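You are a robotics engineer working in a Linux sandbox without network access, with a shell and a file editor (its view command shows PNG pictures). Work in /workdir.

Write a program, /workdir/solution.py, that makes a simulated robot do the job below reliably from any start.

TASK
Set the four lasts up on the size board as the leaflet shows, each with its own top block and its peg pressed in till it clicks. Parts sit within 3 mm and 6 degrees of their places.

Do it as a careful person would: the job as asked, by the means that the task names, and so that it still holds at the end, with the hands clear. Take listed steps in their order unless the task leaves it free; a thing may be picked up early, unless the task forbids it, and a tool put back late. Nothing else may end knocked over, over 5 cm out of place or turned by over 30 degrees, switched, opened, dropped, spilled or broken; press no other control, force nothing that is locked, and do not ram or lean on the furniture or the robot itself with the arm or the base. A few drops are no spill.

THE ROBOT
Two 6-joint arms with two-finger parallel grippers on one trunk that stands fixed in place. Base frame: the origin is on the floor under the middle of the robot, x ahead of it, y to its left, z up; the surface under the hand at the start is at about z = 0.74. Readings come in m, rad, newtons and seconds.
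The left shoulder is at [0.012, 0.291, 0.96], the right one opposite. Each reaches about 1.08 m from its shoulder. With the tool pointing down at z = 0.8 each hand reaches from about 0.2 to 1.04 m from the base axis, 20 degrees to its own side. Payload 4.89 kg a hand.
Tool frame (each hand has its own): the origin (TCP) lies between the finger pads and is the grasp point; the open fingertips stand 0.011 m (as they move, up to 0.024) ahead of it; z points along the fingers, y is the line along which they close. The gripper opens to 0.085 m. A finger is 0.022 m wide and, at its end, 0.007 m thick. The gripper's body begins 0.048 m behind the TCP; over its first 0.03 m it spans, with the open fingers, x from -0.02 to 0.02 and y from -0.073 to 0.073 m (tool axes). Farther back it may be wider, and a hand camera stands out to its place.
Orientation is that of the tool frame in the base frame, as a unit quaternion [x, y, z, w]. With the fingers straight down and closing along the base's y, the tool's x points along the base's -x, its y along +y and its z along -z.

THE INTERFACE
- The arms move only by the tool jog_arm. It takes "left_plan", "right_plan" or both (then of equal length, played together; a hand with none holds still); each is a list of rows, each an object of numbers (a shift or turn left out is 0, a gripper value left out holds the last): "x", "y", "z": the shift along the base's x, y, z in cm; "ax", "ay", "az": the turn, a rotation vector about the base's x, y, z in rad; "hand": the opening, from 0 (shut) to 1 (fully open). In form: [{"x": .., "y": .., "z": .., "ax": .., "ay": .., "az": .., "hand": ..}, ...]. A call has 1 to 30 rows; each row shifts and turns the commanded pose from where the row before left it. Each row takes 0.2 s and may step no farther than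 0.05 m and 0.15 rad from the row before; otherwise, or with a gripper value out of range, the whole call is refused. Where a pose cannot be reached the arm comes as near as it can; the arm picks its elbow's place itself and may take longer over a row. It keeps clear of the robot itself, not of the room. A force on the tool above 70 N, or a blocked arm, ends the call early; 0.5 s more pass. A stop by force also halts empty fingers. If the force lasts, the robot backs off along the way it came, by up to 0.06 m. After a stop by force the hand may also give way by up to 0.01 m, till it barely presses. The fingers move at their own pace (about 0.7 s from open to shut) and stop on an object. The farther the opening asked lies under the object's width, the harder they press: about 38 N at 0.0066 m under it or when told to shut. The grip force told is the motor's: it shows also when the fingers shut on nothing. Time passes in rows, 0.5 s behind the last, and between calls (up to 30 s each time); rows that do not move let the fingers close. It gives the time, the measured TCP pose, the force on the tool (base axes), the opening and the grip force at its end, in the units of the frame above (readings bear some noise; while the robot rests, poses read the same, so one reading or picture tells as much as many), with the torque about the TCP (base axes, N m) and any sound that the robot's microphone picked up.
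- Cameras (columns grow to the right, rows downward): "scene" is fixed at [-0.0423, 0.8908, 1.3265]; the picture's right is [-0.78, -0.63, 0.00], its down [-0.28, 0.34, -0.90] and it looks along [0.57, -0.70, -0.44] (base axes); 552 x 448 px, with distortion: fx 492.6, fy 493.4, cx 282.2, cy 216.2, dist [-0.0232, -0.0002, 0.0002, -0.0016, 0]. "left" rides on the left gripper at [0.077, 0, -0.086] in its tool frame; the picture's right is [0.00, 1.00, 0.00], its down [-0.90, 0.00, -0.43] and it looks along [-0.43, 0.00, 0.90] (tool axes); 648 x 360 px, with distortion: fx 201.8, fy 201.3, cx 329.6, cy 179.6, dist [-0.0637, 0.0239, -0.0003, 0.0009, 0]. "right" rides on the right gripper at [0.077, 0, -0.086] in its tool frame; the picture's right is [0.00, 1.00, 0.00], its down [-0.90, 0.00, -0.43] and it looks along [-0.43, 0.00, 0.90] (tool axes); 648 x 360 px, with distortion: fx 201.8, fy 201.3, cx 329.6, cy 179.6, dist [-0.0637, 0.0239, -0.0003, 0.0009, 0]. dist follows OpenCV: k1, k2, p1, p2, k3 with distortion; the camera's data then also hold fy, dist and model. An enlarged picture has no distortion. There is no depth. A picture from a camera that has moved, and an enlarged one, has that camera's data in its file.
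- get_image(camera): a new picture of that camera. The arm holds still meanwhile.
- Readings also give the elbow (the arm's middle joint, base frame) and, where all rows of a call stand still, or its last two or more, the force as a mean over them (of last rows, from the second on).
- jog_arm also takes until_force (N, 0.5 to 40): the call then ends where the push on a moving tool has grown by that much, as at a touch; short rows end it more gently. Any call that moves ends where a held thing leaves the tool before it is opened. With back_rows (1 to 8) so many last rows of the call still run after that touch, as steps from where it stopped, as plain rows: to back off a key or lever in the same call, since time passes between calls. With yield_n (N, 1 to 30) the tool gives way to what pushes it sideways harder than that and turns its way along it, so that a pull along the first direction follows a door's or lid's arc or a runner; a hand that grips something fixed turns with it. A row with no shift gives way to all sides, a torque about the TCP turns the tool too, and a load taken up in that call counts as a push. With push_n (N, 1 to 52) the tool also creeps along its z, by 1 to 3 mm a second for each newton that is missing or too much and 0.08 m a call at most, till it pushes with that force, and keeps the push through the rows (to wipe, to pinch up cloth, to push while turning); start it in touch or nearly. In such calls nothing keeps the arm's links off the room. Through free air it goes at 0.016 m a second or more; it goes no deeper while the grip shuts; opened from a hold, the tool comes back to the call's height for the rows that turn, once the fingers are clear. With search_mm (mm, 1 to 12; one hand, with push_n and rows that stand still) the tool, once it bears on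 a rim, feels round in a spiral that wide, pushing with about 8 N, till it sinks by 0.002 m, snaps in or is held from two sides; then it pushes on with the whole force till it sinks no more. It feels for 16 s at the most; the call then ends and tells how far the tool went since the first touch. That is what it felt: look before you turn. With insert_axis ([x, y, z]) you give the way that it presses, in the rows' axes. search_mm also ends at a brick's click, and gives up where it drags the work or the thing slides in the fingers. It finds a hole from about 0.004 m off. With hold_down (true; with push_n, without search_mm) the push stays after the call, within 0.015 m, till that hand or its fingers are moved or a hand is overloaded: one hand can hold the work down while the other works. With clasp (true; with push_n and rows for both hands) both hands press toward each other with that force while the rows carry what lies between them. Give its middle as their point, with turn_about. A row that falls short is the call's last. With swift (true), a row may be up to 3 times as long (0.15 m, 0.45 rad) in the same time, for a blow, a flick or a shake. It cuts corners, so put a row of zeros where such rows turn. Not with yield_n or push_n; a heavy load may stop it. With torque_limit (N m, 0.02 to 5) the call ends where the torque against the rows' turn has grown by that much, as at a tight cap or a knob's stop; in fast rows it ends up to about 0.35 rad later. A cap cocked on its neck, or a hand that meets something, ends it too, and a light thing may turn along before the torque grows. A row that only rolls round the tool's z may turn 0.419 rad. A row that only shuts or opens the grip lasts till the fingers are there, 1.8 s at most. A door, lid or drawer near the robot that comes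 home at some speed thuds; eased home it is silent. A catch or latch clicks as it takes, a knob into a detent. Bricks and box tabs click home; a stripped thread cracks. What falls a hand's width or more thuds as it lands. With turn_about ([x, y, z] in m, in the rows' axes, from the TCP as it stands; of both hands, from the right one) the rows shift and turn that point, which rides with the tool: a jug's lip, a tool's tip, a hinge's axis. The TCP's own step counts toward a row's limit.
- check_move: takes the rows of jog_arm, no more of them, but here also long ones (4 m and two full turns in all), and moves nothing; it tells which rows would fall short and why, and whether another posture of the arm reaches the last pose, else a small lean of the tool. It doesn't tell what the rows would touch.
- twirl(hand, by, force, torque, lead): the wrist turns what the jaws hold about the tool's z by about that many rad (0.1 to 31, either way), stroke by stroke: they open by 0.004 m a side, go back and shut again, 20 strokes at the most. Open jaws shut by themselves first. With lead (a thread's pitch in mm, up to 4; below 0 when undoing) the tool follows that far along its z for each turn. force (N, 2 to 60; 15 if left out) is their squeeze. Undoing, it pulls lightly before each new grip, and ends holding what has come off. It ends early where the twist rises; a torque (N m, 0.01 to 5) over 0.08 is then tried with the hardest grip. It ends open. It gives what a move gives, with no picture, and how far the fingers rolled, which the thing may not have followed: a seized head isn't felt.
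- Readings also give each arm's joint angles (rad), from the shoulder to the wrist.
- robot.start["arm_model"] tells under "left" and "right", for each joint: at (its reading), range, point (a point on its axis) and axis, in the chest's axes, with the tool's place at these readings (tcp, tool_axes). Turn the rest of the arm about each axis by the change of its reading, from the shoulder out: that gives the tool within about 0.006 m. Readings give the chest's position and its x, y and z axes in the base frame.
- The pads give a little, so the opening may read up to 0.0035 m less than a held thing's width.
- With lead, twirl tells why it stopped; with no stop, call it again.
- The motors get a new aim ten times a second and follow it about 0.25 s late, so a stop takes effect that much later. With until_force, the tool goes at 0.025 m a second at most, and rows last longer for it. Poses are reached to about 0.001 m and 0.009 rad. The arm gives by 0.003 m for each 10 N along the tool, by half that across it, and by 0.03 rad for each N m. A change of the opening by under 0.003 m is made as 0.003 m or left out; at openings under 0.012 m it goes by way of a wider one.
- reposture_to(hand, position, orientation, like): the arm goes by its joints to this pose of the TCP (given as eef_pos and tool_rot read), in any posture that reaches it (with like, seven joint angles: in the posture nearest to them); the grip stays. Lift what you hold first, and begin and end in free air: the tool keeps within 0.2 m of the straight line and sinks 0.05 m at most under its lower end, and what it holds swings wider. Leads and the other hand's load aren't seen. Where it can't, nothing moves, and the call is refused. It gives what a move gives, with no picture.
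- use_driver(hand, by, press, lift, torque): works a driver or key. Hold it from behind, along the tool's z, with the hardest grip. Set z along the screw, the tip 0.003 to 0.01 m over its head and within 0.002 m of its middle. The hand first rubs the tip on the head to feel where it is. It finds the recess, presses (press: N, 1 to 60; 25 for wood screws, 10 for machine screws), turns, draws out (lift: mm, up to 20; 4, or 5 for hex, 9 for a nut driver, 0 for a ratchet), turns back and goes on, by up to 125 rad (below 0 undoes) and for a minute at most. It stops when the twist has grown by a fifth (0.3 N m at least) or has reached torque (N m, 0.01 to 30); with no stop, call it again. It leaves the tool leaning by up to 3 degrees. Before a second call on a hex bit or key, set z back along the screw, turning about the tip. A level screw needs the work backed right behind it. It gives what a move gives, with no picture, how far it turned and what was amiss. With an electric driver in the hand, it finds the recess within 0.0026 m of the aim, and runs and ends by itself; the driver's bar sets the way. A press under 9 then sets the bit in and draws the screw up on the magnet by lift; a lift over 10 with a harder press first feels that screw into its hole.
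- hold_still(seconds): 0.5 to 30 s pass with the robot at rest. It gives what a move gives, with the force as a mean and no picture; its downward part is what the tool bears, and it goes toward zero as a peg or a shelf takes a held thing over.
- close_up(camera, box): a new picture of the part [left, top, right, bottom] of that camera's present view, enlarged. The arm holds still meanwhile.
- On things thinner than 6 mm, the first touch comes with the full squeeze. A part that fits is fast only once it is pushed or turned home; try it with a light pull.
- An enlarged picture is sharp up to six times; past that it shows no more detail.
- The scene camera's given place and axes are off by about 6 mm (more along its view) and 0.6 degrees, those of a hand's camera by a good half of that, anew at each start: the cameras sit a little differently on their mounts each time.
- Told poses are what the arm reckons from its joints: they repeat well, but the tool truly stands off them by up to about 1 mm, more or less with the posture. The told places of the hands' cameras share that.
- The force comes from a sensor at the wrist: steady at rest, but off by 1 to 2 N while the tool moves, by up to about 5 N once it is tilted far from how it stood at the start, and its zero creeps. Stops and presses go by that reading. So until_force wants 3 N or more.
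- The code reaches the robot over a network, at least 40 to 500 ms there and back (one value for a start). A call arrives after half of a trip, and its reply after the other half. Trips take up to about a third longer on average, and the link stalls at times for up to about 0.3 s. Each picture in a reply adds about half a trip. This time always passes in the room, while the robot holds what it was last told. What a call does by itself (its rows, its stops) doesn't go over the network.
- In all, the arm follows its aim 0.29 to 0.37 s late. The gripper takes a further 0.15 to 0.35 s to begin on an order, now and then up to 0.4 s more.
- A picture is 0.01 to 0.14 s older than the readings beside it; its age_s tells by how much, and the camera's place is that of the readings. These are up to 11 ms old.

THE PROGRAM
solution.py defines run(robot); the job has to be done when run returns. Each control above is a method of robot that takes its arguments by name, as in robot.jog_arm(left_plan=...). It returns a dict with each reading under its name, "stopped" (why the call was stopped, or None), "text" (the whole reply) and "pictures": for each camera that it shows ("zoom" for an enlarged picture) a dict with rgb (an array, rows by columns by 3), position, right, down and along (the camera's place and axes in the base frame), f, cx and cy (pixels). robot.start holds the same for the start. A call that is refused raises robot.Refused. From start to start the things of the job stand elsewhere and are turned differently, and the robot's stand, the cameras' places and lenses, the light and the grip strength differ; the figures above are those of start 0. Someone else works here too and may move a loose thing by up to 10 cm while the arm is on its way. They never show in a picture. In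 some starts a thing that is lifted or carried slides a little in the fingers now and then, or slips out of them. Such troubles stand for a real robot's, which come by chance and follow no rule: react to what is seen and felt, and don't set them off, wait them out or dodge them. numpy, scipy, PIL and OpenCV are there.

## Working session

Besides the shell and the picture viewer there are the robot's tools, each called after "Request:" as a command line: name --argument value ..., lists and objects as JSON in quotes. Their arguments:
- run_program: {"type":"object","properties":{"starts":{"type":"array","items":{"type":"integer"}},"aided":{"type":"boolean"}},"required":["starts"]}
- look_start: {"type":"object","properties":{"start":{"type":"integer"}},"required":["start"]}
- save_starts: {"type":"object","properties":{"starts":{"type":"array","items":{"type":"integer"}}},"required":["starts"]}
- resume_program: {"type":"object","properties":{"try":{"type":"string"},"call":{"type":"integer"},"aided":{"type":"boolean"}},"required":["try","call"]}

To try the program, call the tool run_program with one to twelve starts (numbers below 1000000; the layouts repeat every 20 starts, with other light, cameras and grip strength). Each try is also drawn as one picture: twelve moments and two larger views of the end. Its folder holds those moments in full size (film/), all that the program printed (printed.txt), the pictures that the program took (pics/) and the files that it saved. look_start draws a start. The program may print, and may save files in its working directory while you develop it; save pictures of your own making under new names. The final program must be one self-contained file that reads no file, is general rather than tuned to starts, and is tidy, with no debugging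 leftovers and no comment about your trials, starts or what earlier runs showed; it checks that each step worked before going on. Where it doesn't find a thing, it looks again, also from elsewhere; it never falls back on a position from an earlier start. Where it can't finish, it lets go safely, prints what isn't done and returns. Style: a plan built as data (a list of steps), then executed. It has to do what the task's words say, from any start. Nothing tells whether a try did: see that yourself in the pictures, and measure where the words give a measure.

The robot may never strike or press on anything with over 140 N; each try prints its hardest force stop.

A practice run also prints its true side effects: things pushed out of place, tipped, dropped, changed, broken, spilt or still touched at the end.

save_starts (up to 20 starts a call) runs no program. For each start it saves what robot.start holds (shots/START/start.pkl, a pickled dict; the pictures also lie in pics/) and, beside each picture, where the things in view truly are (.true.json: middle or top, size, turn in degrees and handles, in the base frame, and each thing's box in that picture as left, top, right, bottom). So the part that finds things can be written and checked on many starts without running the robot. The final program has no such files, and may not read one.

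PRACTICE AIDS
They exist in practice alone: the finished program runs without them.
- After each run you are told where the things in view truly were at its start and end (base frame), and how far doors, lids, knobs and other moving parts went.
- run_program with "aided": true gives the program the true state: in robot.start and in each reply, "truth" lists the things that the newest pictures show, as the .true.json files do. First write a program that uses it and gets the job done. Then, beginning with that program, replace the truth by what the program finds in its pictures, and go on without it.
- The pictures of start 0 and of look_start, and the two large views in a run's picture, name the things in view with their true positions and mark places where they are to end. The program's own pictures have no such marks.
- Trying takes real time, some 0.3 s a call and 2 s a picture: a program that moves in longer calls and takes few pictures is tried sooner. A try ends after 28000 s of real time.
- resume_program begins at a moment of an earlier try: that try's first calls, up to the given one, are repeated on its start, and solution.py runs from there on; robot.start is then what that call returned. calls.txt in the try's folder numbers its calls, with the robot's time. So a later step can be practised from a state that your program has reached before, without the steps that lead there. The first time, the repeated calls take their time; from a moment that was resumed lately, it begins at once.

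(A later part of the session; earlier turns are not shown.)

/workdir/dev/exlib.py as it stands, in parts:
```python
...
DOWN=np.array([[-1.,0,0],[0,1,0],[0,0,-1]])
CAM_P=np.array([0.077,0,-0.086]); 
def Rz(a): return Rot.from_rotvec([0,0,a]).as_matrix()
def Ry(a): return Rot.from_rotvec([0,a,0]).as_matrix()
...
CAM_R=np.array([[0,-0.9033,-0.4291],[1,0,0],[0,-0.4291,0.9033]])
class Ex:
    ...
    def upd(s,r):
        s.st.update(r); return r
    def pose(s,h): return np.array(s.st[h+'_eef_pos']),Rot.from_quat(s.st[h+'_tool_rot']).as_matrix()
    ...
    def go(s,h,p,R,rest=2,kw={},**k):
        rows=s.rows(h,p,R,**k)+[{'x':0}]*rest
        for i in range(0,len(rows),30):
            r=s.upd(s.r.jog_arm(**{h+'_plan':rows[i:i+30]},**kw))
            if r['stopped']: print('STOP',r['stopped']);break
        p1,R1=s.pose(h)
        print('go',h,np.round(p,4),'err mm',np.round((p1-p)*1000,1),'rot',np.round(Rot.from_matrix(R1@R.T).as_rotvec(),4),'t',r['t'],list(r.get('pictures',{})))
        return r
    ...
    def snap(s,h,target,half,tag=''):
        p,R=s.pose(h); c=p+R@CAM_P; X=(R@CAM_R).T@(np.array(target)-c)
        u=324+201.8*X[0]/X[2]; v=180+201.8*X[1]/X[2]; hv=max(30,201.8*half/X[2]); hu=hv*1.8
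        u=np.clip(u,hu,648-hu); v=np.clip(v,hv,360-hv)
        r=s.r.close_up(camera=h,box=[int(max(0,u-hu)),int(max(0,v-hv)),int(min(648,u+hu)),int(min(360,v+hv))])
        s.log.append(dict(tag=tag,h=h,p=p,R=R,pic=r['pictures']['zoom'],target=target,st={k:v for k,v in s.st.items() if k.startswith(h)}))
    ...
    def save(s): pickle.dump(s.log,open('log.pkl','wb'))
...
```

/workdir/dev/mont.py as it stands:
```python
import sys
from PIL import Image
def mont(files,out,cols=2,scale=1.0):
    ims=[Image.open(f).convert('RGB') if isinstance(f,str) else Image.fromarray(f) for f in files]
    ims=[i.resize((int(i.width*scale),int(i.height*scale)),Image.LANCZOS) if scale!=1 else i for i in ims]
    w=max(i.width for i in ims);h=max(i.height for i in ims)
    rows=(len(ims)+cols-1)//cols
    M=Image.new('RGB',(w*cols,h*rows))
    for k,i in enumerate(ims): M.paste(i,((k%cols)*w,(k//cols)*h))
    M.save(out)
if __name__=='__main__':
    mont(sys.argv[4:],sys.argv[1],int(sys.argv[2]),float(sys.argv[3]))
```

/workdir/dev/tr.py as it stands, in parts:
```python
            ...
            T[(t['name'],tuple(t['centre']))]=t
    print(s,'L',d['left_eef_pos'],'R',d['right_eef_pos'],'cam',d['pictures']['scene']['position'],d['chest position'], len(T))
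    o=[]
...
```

View /workdir/pics/a.png

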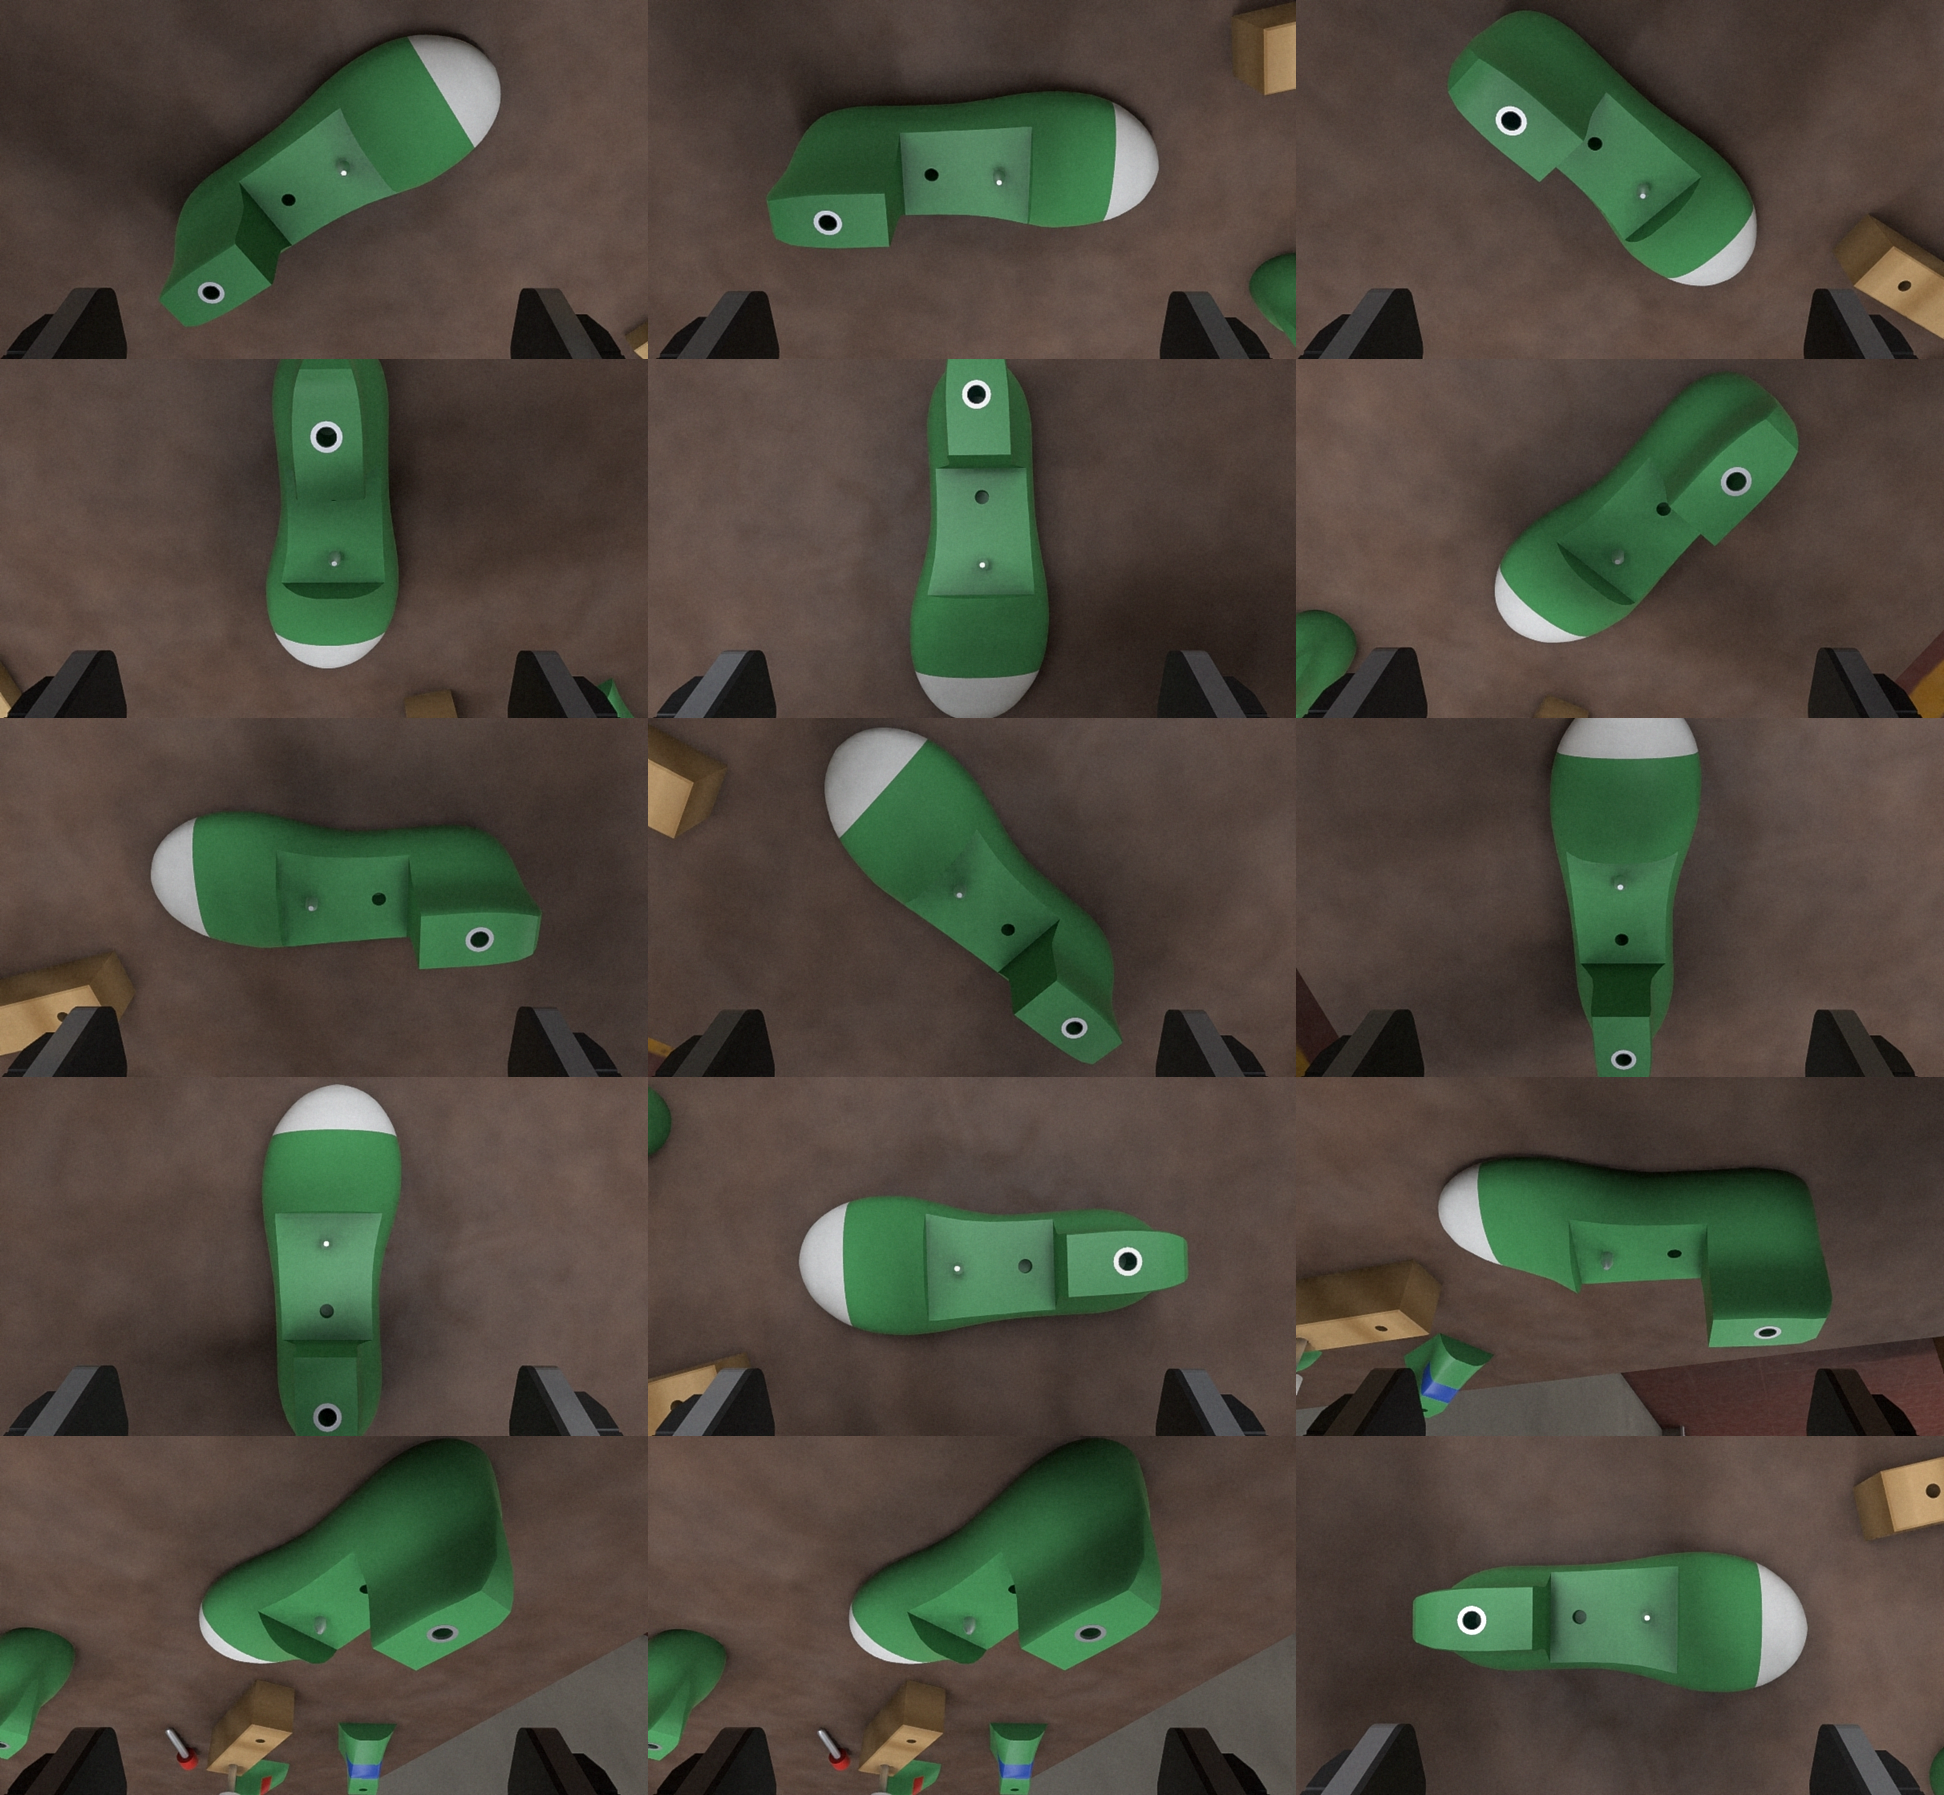

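```bash
cd /workdir; P=runs/003_start0/pics; python3 dev/mont.py pics/c.png 3 1 $(ls $P/*zoom.png | tail -n +27) $P/002_left.png; sed -n '48,50p' runs/003_start0/printed.txt
```

```text
go left [0.698  0.594  0.8904] err mm [ 0.  -0.1 -0.5] rot [-0.0039 -0.0047 -0.0005] t 83.7 []
go left [0.6596 0.5558 0.8918] err mm [-0.6  0.5  0.6] rot [-0.0034  0.005  -0.0018] t 87.2 []
go left [0.6798 0.5564 0.8918] err mm [ 0.5  0.2 -0.1] rot [-0.0006  0.0028  0.0011] t 90.5 []
```

View /workdir/pics/b.png

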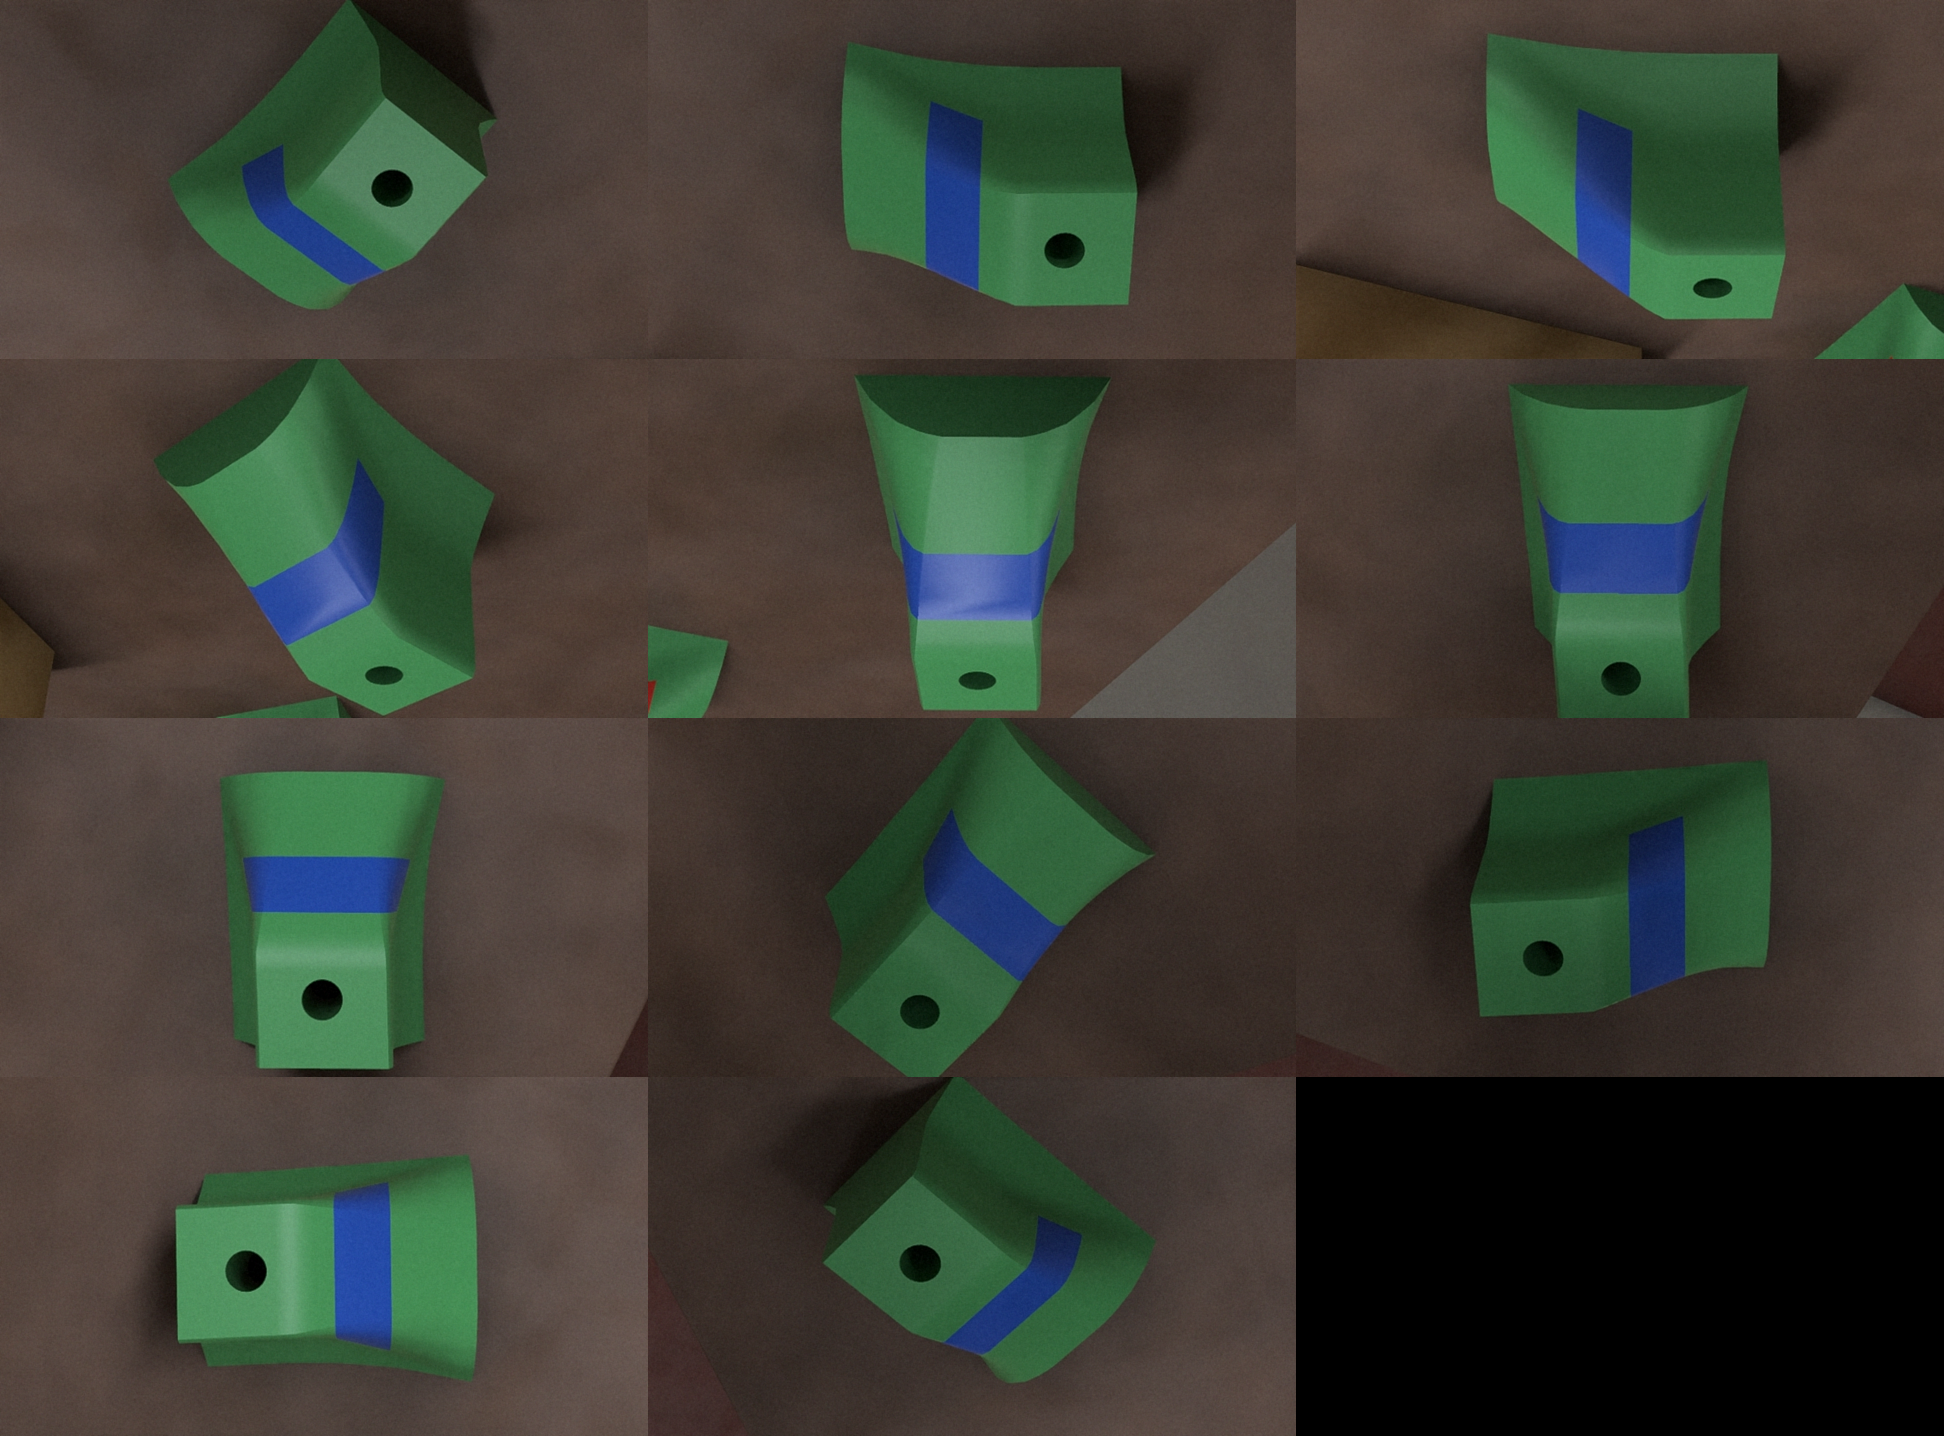

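View /workdir/pics/c.png

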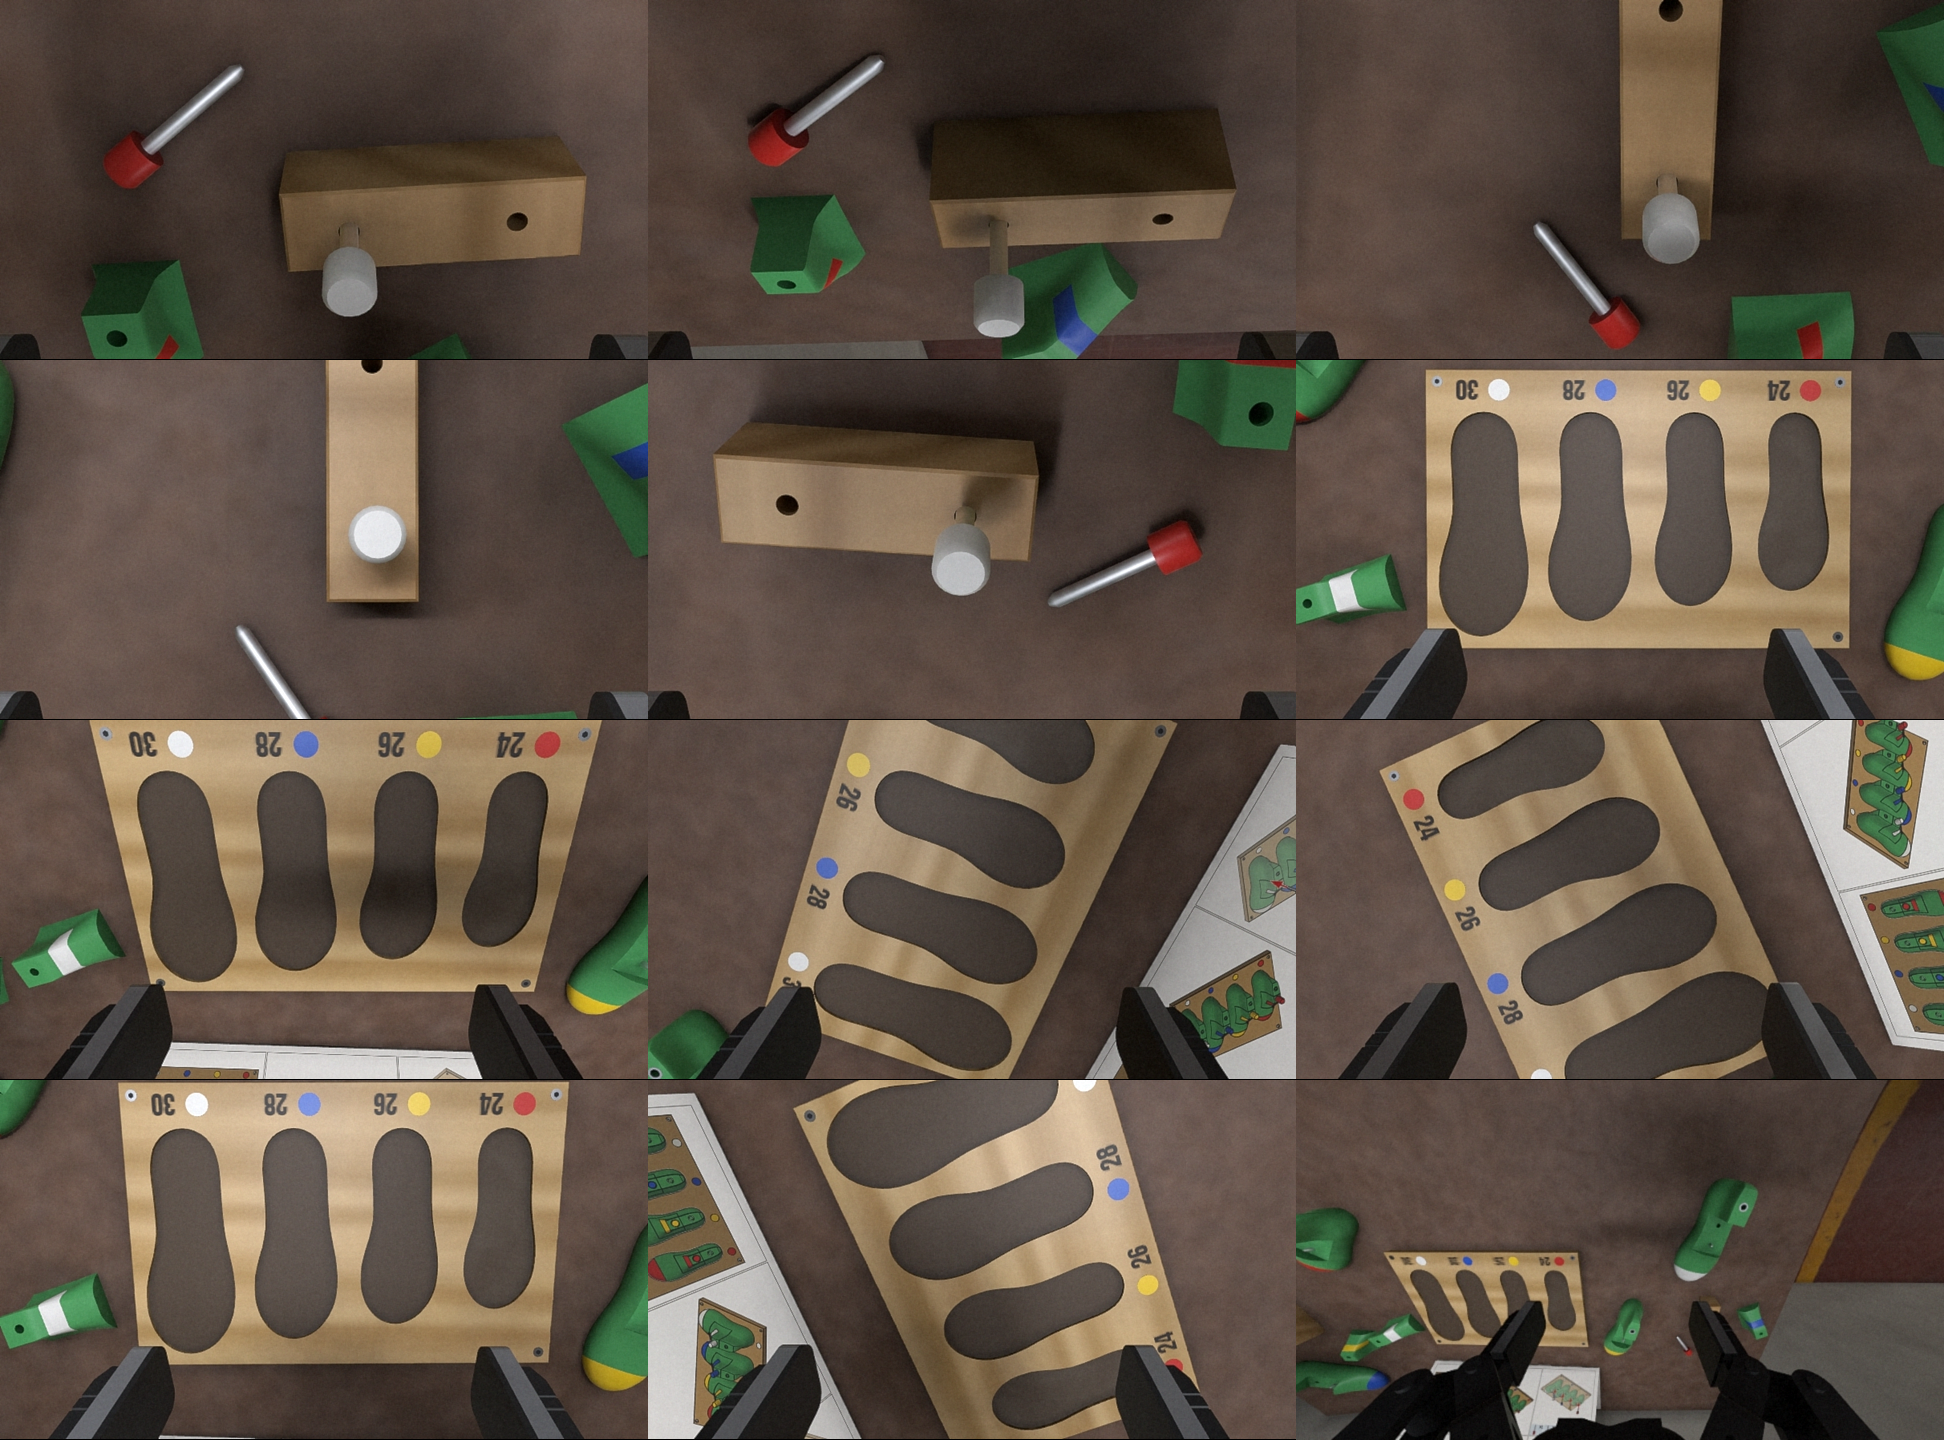

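```bash
cd /workdir; cat > dev/cal0.py <<'E'
import pickle,numpy as np,cv2,sys
from scipy.spatial.transform import Rotation as Rot
from scipy.optimize import least_squares
log=pickle.load(open('runs/003_start0/log.pkl','rb'))
V=[l for l in log if l['tag']!='full']
print({k:v for k,v in V[0]['pic'].items() if k!='rgb'},V[0]['pic']['rgb'].shape)
# approximate pixel seeds (montage coords)
def m(i,x,y): return (x-648*(i%3), y-359*(i//3))
seeds={}
th=[(211,292),(828,222),(1511,121),(326,437),(976,394),(1736,481),(480,939),(1074,1028),(1623,1060),(327,1417),(1128,1261),(1768,1332),(442,1633),None,(1471,1620)]
ph=[(288,200),(931,175),(1595,144),None,(982,497),(1663,509),(379,899),(1008,930),(1621,940),(326,1311),(1025,1266),(1674,1253),None,None,(1579,1617)]
for i in range(15):
    if th[i]: seeds[(i,'th')]=m(i,*th[i])
    if ph[i]: seeds[(i,'ph')]=m(i,*ph[i])
bh=[(392,188),(1064,250),(1712,288),(384,675),(977,680),(1621,678),(322,1000),(920,1012),(1543,958),(246,1271),(920,1263)]
for i in range(11): seeds[(15+i,'bh')]=m(i,*bh[i])
def m2(i,x,y): return (x-648*(i%3), y-360*(i//3))
for i,p in [(0,(517,222)),(1,(1162,218)),(4,(787,505))]: seeds[(26+i,'hh')]=m2(i,*p)
dots={5:[(1810,390),(1710,390),(1606,390),(1498,390)],6:[(547,745),(429,745),(306,745),(180,744)],7:[None,(858,765),(827,868),(798,961)],8:[(1414,799),(1454,890),(1498,984),None],9:[(524,1104),(419,1104),(309,1104),(196,1104)],10:[None,(1148,1285),(1118,1189),None]}
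for i,d in dots.items():
    for k,p in enumerate(d):
        if p: seeds[(26+i,'d%d'%k)]=m2(i,*p)
def refine(rgb,c,dark):
    im=cv2.GaussianBlur(rgb.astype(np.float32),(0,0),0.7)
    c=np.array(c,float)
    for it in range(3):
        pts=[]
        for a in np.linspace(0,2*np.pi,48,endpoint=False):
            r=np.arange(2,30,0.25); P=(c+np.outer(r,[np.cos(a),np.sin(a)])).astype(np.float32)
            v=cv2.remap(im,P[None,:,0],P[None,:,1],cv2.INTER_LINEAR)[0]
            if dark: g=np.gradient(v[:,1])
            else: g=np.linalg.norm(np.gradient(v,axis=0),axis=1)
            k=np.argmax(g>0.55*g.max()); k=k+np.argmax(g[k:k+8]); pts.append(P[k])
        e=cv2.fitEllipse(np.array(pts)); c=np.array(e[0])
    return c,e[1]
obs=[]
for (i,n),c in seeds.items():
    c2,ax=refine(V[i]['pic']['rgb'],c,n[0]!='d'); obs.append((i,n,c2,max(ax)))
names=sorted({o[1] for o in obs})
def cam(i,x):
    p=V[i]['pic']; R=np.stack([p['right'],p['down'],p['along']],1)
    return p['position']+R@x[:3], R@Rot.from_rotvec(x[3:6]).as_matrix(),p
def proj(i,x,X):
    c,R,p=cam(i,x); q=(X-c)@R
    return np.array([p['cx'],p['cy']])+p['f']*q[...,:2]/q[...,2:],q[...,2]
X0={'th':[.43,.46,.81],'ph':[.47,.45,.77],'bh':[.68,.58,.78],'hh':[.64,.47,.77],'d0':[.55,.15,.75],'d1':[.55,.07,.75],'d2':[.55,0,.75],'d3':[.55,-.1,.75]}
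def res(z):
    r=[]
    for i,n,c,_ in obs:
        k=names.index(n); u,d=proj(i,z[:6],z[6+3*k:9+3*k]); r.append((u-c)*d/V[i]['pic']['f']*1000)
    return np.concatenate(r)
s=least_squares(res,np.r_[np.zeros(6),np.concatenate([X0[n] for n in names])],x_scale=1e-3)
x=s.x[:6]
if __name__=='__main__':
    print('mount mm',x[:3]*1000,'deg',np.degrees(x[3:]),'rms mm',np.sqrt(np.mean(s.fun**2)))
    for k,n in enumerate(names):
        dia=[o[3]*proj(o[0],x,s.x[6+3*k:9+3*k])[1]/V[o[0]]['pic']['f']*1000 for o in obs if o[1]==n]
        print(n,np.round(s.x[6+3*k:9+3*k],4),'dia',np.round(np.median(dia),2), np.round([np.hypot(*s.fun[2*j:2*j+2]) for j,o in enumerate(obs) if o[1]==n],2))
    pickle.dump(dict(x=x,pts={n:s.x[6+3*k:9+3*k] for k,n in enumerate(names)}),open('dev/cal0.pkl','wb'))
    # tool-frame constancy of camera
    for i in [0,5,11,20,30]:
        p=V[i]['pic'];print(np.round(V[i]['R'].T@(p['position']-V[i]['p']),4),np.round(V[i]['R'].T@p['along'],4),np.round(V[i]['R'].T@p['right'],4))
E
python3 dev/cal0.py
```

```text
{'position': array([0.5646, 0.5202, 1.0146]), 'right': array([ 6.715e-01, -7.410e-01, -5.000e-04]), 'down': array([-0.6696, -0.6072,  0.4276]), 'along': array([-0.3172, -0.2869, -0.9039]), 'f': 536.5, 'cx': 341.7, 'cy': 176.9, 'age_s': 0.019} (359, 648, 3)
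mount mm [ 6.24499492e-02 -1.82546805e-01  2.47759259e+02] deg [ 0.94490323  0.97326279 -0.69652619] rms mm 0.7552481022989356
bh [0.6684 0.5798 0.7612] dia -0.25 [0.93 0.21 0.89 0.58 0.68 0.69 0.68 0.92 0.38 0.81 0.18]
d0 [0.6157 0.0821 0.7425] dia 13.22 [0.43 0.79 0.96 0.21]
d1 [0.6168 0.0519 0.7456] dia 13.9 [1.41 1.06 2.35 1.27 2.45 0.43]
d2 [0.6172 0.0234 0.744 ] dia 11.03 [1.59 1.04 2.44 2.04 1.98 0.2 ]
d3 [ 0.6175 -0.0076  0.7435] dia 10.67 [0.57 0.93 1.91 1.36]
hh [0.6997 0.4605 0.7712] dia 0.06 [0.4  0.28 0.28]
ph [0.4801 0.4456 0.7789] dia 0.32 [0.93 1.12 1.09 0.69 1.23 0.86 0.95 0.86 0.56 0.45 0.35 1.22]
th [0.4785 0.4458 0.7813] dia 0.35 [0.88 0.92 1.08 0.67 0.67 1.39 0.85 0.9  0.73 0.57 0.59 0.48 0.72 1.24]
[ 0.0771  0.0004 -0.0868] [-4.317e-01 -9.000e-04  9.020e-01] [-2.1e-03  1.0e+00  1.0e-04]
[ 0.0765 -0.0002 -0.0868] [-4.284e-01 -5.000e-04  9.036e-01] [-2.6e-03  1.0e+00 -7.0e-04]
[ 0.0764 -0.     -0.0869] [-0.4292 -0.0016  0.9033] [-2.9e-03  1.0e+00  3.0e-04]
[ 0.0767 -0.0002 -0.0868] [-0.4294 -0.      0.9031] [-1.5e-03  1.0e+00 -6.0e-04]
[ 0.0766 -0.0002 -0.0865] [-4.303e-01 -8.000e-04  9.027e-01] [-1.200e-03  9.999e-01  3.000e-04]
```

```bash
cd /workdir; sed -i "s#r.append((u-c)\*d/V\[i\]\['pic'\]\['f'\]\*1000)#r.append((u-c)*0.24/V[i]['pic']['f']*1000)#" dev/cal0.py; python3 dev/cal0.py | head -11
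```

```text
{'position': array([0.5646, 0.5202, 1.0146]), 'right': array([ 6.715e-01, -7.410e-01, -5.000e-04]), 'down': array([-0.6696, -0.6072,  0.4276]), 'along': array([-0.3172, -0.2869, -0.9039]), 'f': 536.5, 'cx': 341.7, 'cy': 176.9, 'age_s': 0.019} (359, 648, 3)
mount mm [  6.67476306  -4.01355228 -17.79638159] deg [-0.10859034 -0.10730681  0.07445544] rms mm 0.8480580553339676
bh [0.6849 0.5864 0.7839] dia 8.13 [0.19 0.44 0.15 0.26 0.3  0.29 0.33 0.2  0.28 0.25 0.21]
d0 [0.5188 0.1958 0.7424] dia 42.24 [0.69 0.6  0.52 0.86]
d1 [0.5183 0.1029 0.7425] dia 45.73 [2.21 1.33 2.13 0.68 4.72 1.77]
d2 [0.518  0.0091 0.7385] dia 36.42 [2.1  1.02 2.38 0.8  4.72 1.6 ]
d3 [ 0.5176 -0.0897  0.7421] dia 34.76 [0.78 1.02 2.21 1.22]
hh [0.6334 0.4751 0.7773] dia 7.76 [0.21 0.28 0.32]
ph [0.4567 0.4535 0.7714] dia 7.43 [0.05 0.27 0.28 0.06 0.37 0.09 0.21 0.19 0.09 0.01 0.55 0.3 ]
th [0.4154 0.4621 0.8198] dia 8.31 [0.14 0.11 0.11 0.4  0.35 0.2  0.08 0.22 0.05 0.3  0.19 0.58 0.32 0.14]
[ 0.0771  0.0004 -0.0868] [-4.317e-01 -9.000e-04  9.020e-01] [-2.1e-03  1.0e+00  1.0e-04]
```

```bash
cd /workdir; sed -i "s#r=np.arange(2,30,0.25);#r=np.arange(2,30 if dark else 17,0.25);#" dev/cal0.py; python3 dev/cal0.py | head -10
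```

```text
{'position': array([0.5646, 0.5202, 1.0146]), 'right': array([ 6.715e-01, -7.410e-01, -5.000e-04]), 'down': array([-0.6696, -0.6072,  0.4276]), 'along': array([-0.3172, -0.2869, -0.9039]), 'f': 536.5, 'cx': 341.7, 'cy': 176.9, 'age_s': 0.019} (359, 648, 3)
mount mm [ 4.75487666 -4.08938574 -9.81122779] deg [-0.13310556  0.28271381 -0.45037105] rms mm 0.1385845848369935
bh [0.6844 0.5864 0.7831] dia 7.88 [0.15 0.39 0.14 0.19 0.22 0.27 0.17 0.18 0.29 0.15 0.21]
d0 [0.525  0.1909 0.7552] dia 19.35 [0.26 0.24 0.12 0.17]
d1 [0.5254 0.1027 0.7555] dia 19.29 [0.13 0.18 0.13 0.13 0.08 0.07]
d2 [0.5258 0.0112 0.7549] dia 19.38 [0.12 0.18 0.15 0.06 0.13 0.05]
d3 [ 0.5263 -0.0821  0.7554] dia 19.32 [0.05 0.13 0.19 0.15]
hh [0.6352 0.474  0.7769] dia 7.54 [0.09 0.22 0.2 ]
ph [0.4573 0.453  0.7715] dia 7.21 [0.13 0.11 0.18 0.25 0.22 0.11 0.24 0.03 0.16 0.15 0.45 0.15]
th [0.4171 0.461  0.8185] dia 8.07 [0.28 0.05 0.15 0.31 0.29 0.18 0.11 0.33 0.12 0.09 0.14 0.34 0.22 0.24]
```

```bash
cd /workdir; cat >> dev/exlib.py <<'E'
def view2(e,h,target,yaw,pitch,dist,du=0,dv=0):
    R=Rz(yaw)@Ry(pitch)@DOWN
    a=R@CAM_R@np.array([du,dv,1.]); a/=np.linalg.norm(a)
    c=np.array(target)-a*dist
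    return e.go(h,c-R@CAM_P,R,rest=3)
E
cat dev/exlib.py > solution.py; cat >> solution.py <<'E'
def run(robot):
    e=Ex(robot); h='left'
    p0,R0=e.pose(h); tot=np.zeros(3)
    for d in [(0,0,0),(0,0,0),(0,3,0),(0,0,0),(0,0,0),(0,0,0),(0,3,0),(0,0,-3),(0.03,0,0),(0.03,0,0),(0.03,0,0),(0.03,0,0),(0,0,0.05),(0,0,0.05),(-3,-3,3),(0,0,0),(0,0,0)]:
        r=e.upd(robot.jog_arm(left_plan=[dict(x=d[0],y=d[1],z=d[2])])); tot+=np.array(d)/100
        print(d,np.round((e.pose(h)[0]-p0-tot)*1000,1),r['left_tool_rot'],r['t'],r['left_contact_force'])
    for i in range(3):
        r=robot.close_up(camera=h,box=[200,100,400,211]); print(r['pictures']['zoom']['position'],r['pictures']['zoom']['along'],r['pictures']['zoom']['rgb'].shape)
    r=robot.close_up(camera=h,box=[200,100,300,200]); print(r['pictures']['zoom']['rgb'].shape,r['text'])
    r=robot.close_up(camera=h,box=[0,0,648,360]); print(r['pictures']['zoom']['rgb'].shape,r['text'],r['pictures']['zoom']['f'])
    r=robot.close_up(camera=h,box=[200.5,100.5,236,120]); print(r['pictures']['zoom']['rgb'].shape,r['text'],r['pictures']['zoom']['f'])
    r=robot.check_move(left_plan=[dict(x=30,y=-70),dict(x=60),dict(az=3.1)]); print(r)
    r=robot.check_move(left_plan=[dict(x=3)]); print(r)
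    C=[0.56,0.055,0.755]
    for h,sg in [('left',1),('right',-1)]:
        for yaw,pitch,d,du,dv in [(0,0,0.4,0,0),(0,0,0.23,0,-0.2),(0,0.4,0.3,0,-0.3),(0,-0.2,0.3,0,0.1),(1.57,0,0.33,0,-0.3),(1.57,0.4,0.4,0.5,-0.3),(2.5,0.3,0.35,0,-0.3),(0.8,0.2,0.3,0,-0.2),(-0.8,0.2,0.3,0,-0.2),(-1.57,0,0.33,0,-0.3),(-1.57,0.4,0.4,-0.5,-0.3),(-2.4,0.3,0.35,0,-0.3)]:
            view2(e,h,C,sg*yaw,pitch,d,du,dv); e.snap(h,C,0.16,'board')
        e.go(h,[0.5,0.2*sg,1.0],Rz(-1.2*sg)@DOWN)
        e.go(h,[0.45,0.4*sg,1.0],DOWN)
    h='left'
    L=[0.481,0.445,0.778]
    for yaw,pitch,d,du,dv in [(-0.25,0,0.2,0,-0.2),(0.5,-0.3,0.25,0,0.3),(1.3,-0.6,0.3,0,0.4),(1.3,0.6,0.3,0,-0.6),(0.5,0.6,0.3,0,-0.6),(-0.25,0.7,0.3,0,-0.6),(-1.0,0.7,0.3,0,-0.6),(-1.8,0.7,0.3,0,-0.6),(-1.8,-0.3,0.3,0,0.2)]:
        view2(e,h,L,yaw,pitch,d,du,dv); e.snap(h,L,0.1,'last')
    e.go(h,[0.5,0.4,1.0],DOWN)
    B=[0.669,0.58,0.761]
    for yaw,pitch,d,du,dv in [(0.45,0.6,0.26,0,-0.7),(-0.3,0.6,0.26,0,-0.7),(-1.1,0.6,0.26,0,-0.7),(-1.9,0.6,0.26,0,-0.7),(-1.1,0,0.18,0,-0.3)]:
        view2(e,h,B,yaw,pitch,d,du,dv); e.snap(h,B,0.04,'block')
    e.save()
E
```

```text
(no output)
```

Request:
run_program --starts '[0]'

```text
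start 0: the program crashed; ended at 19 s after 15 calls; force stops 0; side effects: none; picture: runs/004_start0/film.png
truly, at the start (base frame, m): red-toed last middle [0.497, -0.225, 0.77], turned -43.0 degrees; red-striped top block middle [0.782, 0.526, 0.758], turned 90.0 degrees; yellow-toed last middle [0.701, 0.302, 0.773], turned -17.0 degrees; yellow-striped top block middle [0.744, -0.307, 0.759], turned 172.0 degrees; blue-toed last middle [0.86, -0.414, 0.775], turned 65.0 degrees; blue-striped top block middle [0.669, 0.58, 0.761], turned -154.0 degrees; white-toed last middle [0.481, 0.445, 0.778], turned -14.0 degrees; white-striped top block middle [0.703, -0.2, 0.762], turned 105.0 degrees; locking peg middle [0.753, 0.442, 0.746], turned -85.0 degrees; locking peg middle [0.543, -0.376, 0.746], turned 119.0 degrees; locking peg middle [0.639, -0.393, 0.778], turned -90.0 degrees; locking peg middle [0.695, 0.473, 0.78], turned -90.0 degrees; last leaflet middle [0.925, 0.026, 0.873], turned -92.0 degrees
truly, at the end (base frame, m): red-toed last middle [0.497, -0.225, 0.77], turned -43.0 degrees; red-striped top block middle [0.782, 0.526, 0.758], turned 90.0 degrees; yellow-toed last middle [0.701, 0.302, 0.773], turned -17.0 degrees; yellow-striped top block middle [0.744, -0.307, 0.759], turned 172.0 degrees; blue-toed last middle [0.86, -0.414, 0.775], turned 65.0 degrees; blue-striped top block middle [0.669, 0.58, 0.761], turned -154.0 degrees; white-toed last middle [0.481, 0.445, 0.778], turned -14.0 degrees; white-striped top block middle [0.703, -0.2, 0.762], turned 105.0 degrees; locking peg middle [0.753, 0.442, 0.746], turned -85.0 degrees; locking peg middle [0.543, -0.376, 0.746], turned 119.0 degrees; locking peg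 middle [0.639, -0.393, 0.778], turned -90.0 degrees; locking peg middle [0.695, 0.473, 0.78], turned -90.0 degrees; last leaflet middle [0.925, 0.026, 0.873], turned -92.0 degrees
(0, 0, 0) [0. 0. 0.] [-0.001, 1.0, 0.0, 0.0] 1.8 [0.0, 0.1, -0.2]
(0, 0, 0) [0. 0. 0.] [-0.001, 1.0, 0.0, 0.0] 3.0 [0.0, -0.1, -0.3]
(0, 3, 0) [-0.5 -0.6 -0.3] [0.0, 1.0, -0.001, 0.0] 4.3 [0.1, -0.2, -0.2]
(0, 0, 0) [-0.5 -0.9 -0.1] [0.0, 1.0, 0.0, 0.0] 5.6 [0.0, -0.2, -0.4]
(0, 0, 0) [-0.5 -0.9 -0.1] [0.0, 1.0, 0.0, 0.0] 6.9 [0.2, -0.3, -0.6]
(0, 0, 0) [-0.5 -0.9 -0.1] [0.0, 1.0, 0.0, 0.0] 8.2 [0.4, -0.4, -0.3]
(0, 3, 0) [-0.4 -0.7 -0.1] [0.0, 1.0, -0.001, 0.0] 9.5 [0.5, -0.3, -0.1]
(0, 0, -3) [ 0.1 -0.7 -0.3] [-0.001, 1.0, 0.0, 0.0] 10.7 [0.1, -0.1, 0.2]
(0.03, 0, 0) [-0.5 -0.3 -0.4] [0.0, 1.0, 0.0, 0.0] 12.0 [-0.1, 0.0, 0.1]
(0.03, 0, 0) [ 0.   0.1 -0.4] [-0.001, 1.0, 0.0, 0.0] 13.3 [0.3, -0.1, 0.1]
(0.03, 0, 0) [ 0.2 -0.6 -0.4] [-0.001, 1.0, 0.0, 0.0] 14.6 [0.2, -0.2, -0.1]
(0.03, 0, 0) [-0.3 -0.4 -0.3] [-0.001, 1.0, 0.0, 0.0] 15.9 [0.5, -0.1, 0.1]
(0, 0, 0.05) [-0.2 -0.4  0.4] [0.0, 1.0, 0.0, 0.0] 17.1 [0.2, -0.1, 0.0]
(0, 0, 0.05) [-0.2 -0.4 -0.1] [-0.001, 1.0, 0.0, 0.0] 18.4 [0.4, -0.2, 0.0]
Traceback (most recent call last):
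  File "solution.py", line 60, in run
    r=e.upd(robot.jog_arm(left_plan=[dict(x=d[0],y=d[1],z=d[2])])); tot+=np.array(d)/100
            ~~~~~~~~~~~~~^^^^^^^^^^^^^^^^^^^^^^^^^^^^^^^^^^^^^^^^
Refused: row 1 steps farther than a row can; nothing moved
```

```bash
cd /workdir; python3 - <<'E'
s=open('solution.py').read()
a=s.index("    for d in [(0,0,0)"); b=s.index("    for i in range(3):")
s=s[:a]+'''    for d in [(0,0,0),(0,3,0),(0,0,0),(0,3,0),(0,0,-3),(0.03,0,0),(0.03,0,0),(0.03,0,0),(0,0,0.05),(0,0,0.05),(-2,-2,2)]:
        r=e.upd(robot.jog_arm(left_plan=[dict(x=d[0],y=d[1],z=d[2])])); tot+=np.array(d)/100
        q=robot.close_up(camera=h,box=[200,100,400,211])['pictures']['zoom']
        print(d,np.round((e.pose(h)[0]-p0-tot)*1000,1),np.round((q['position']-robot.start['pictures'][h]['position']-tot)*1000,1),q['along'],q['right'])
'''+s[b:]
open('solution.py','w').write(s)
E
```

```text
(no output)
```

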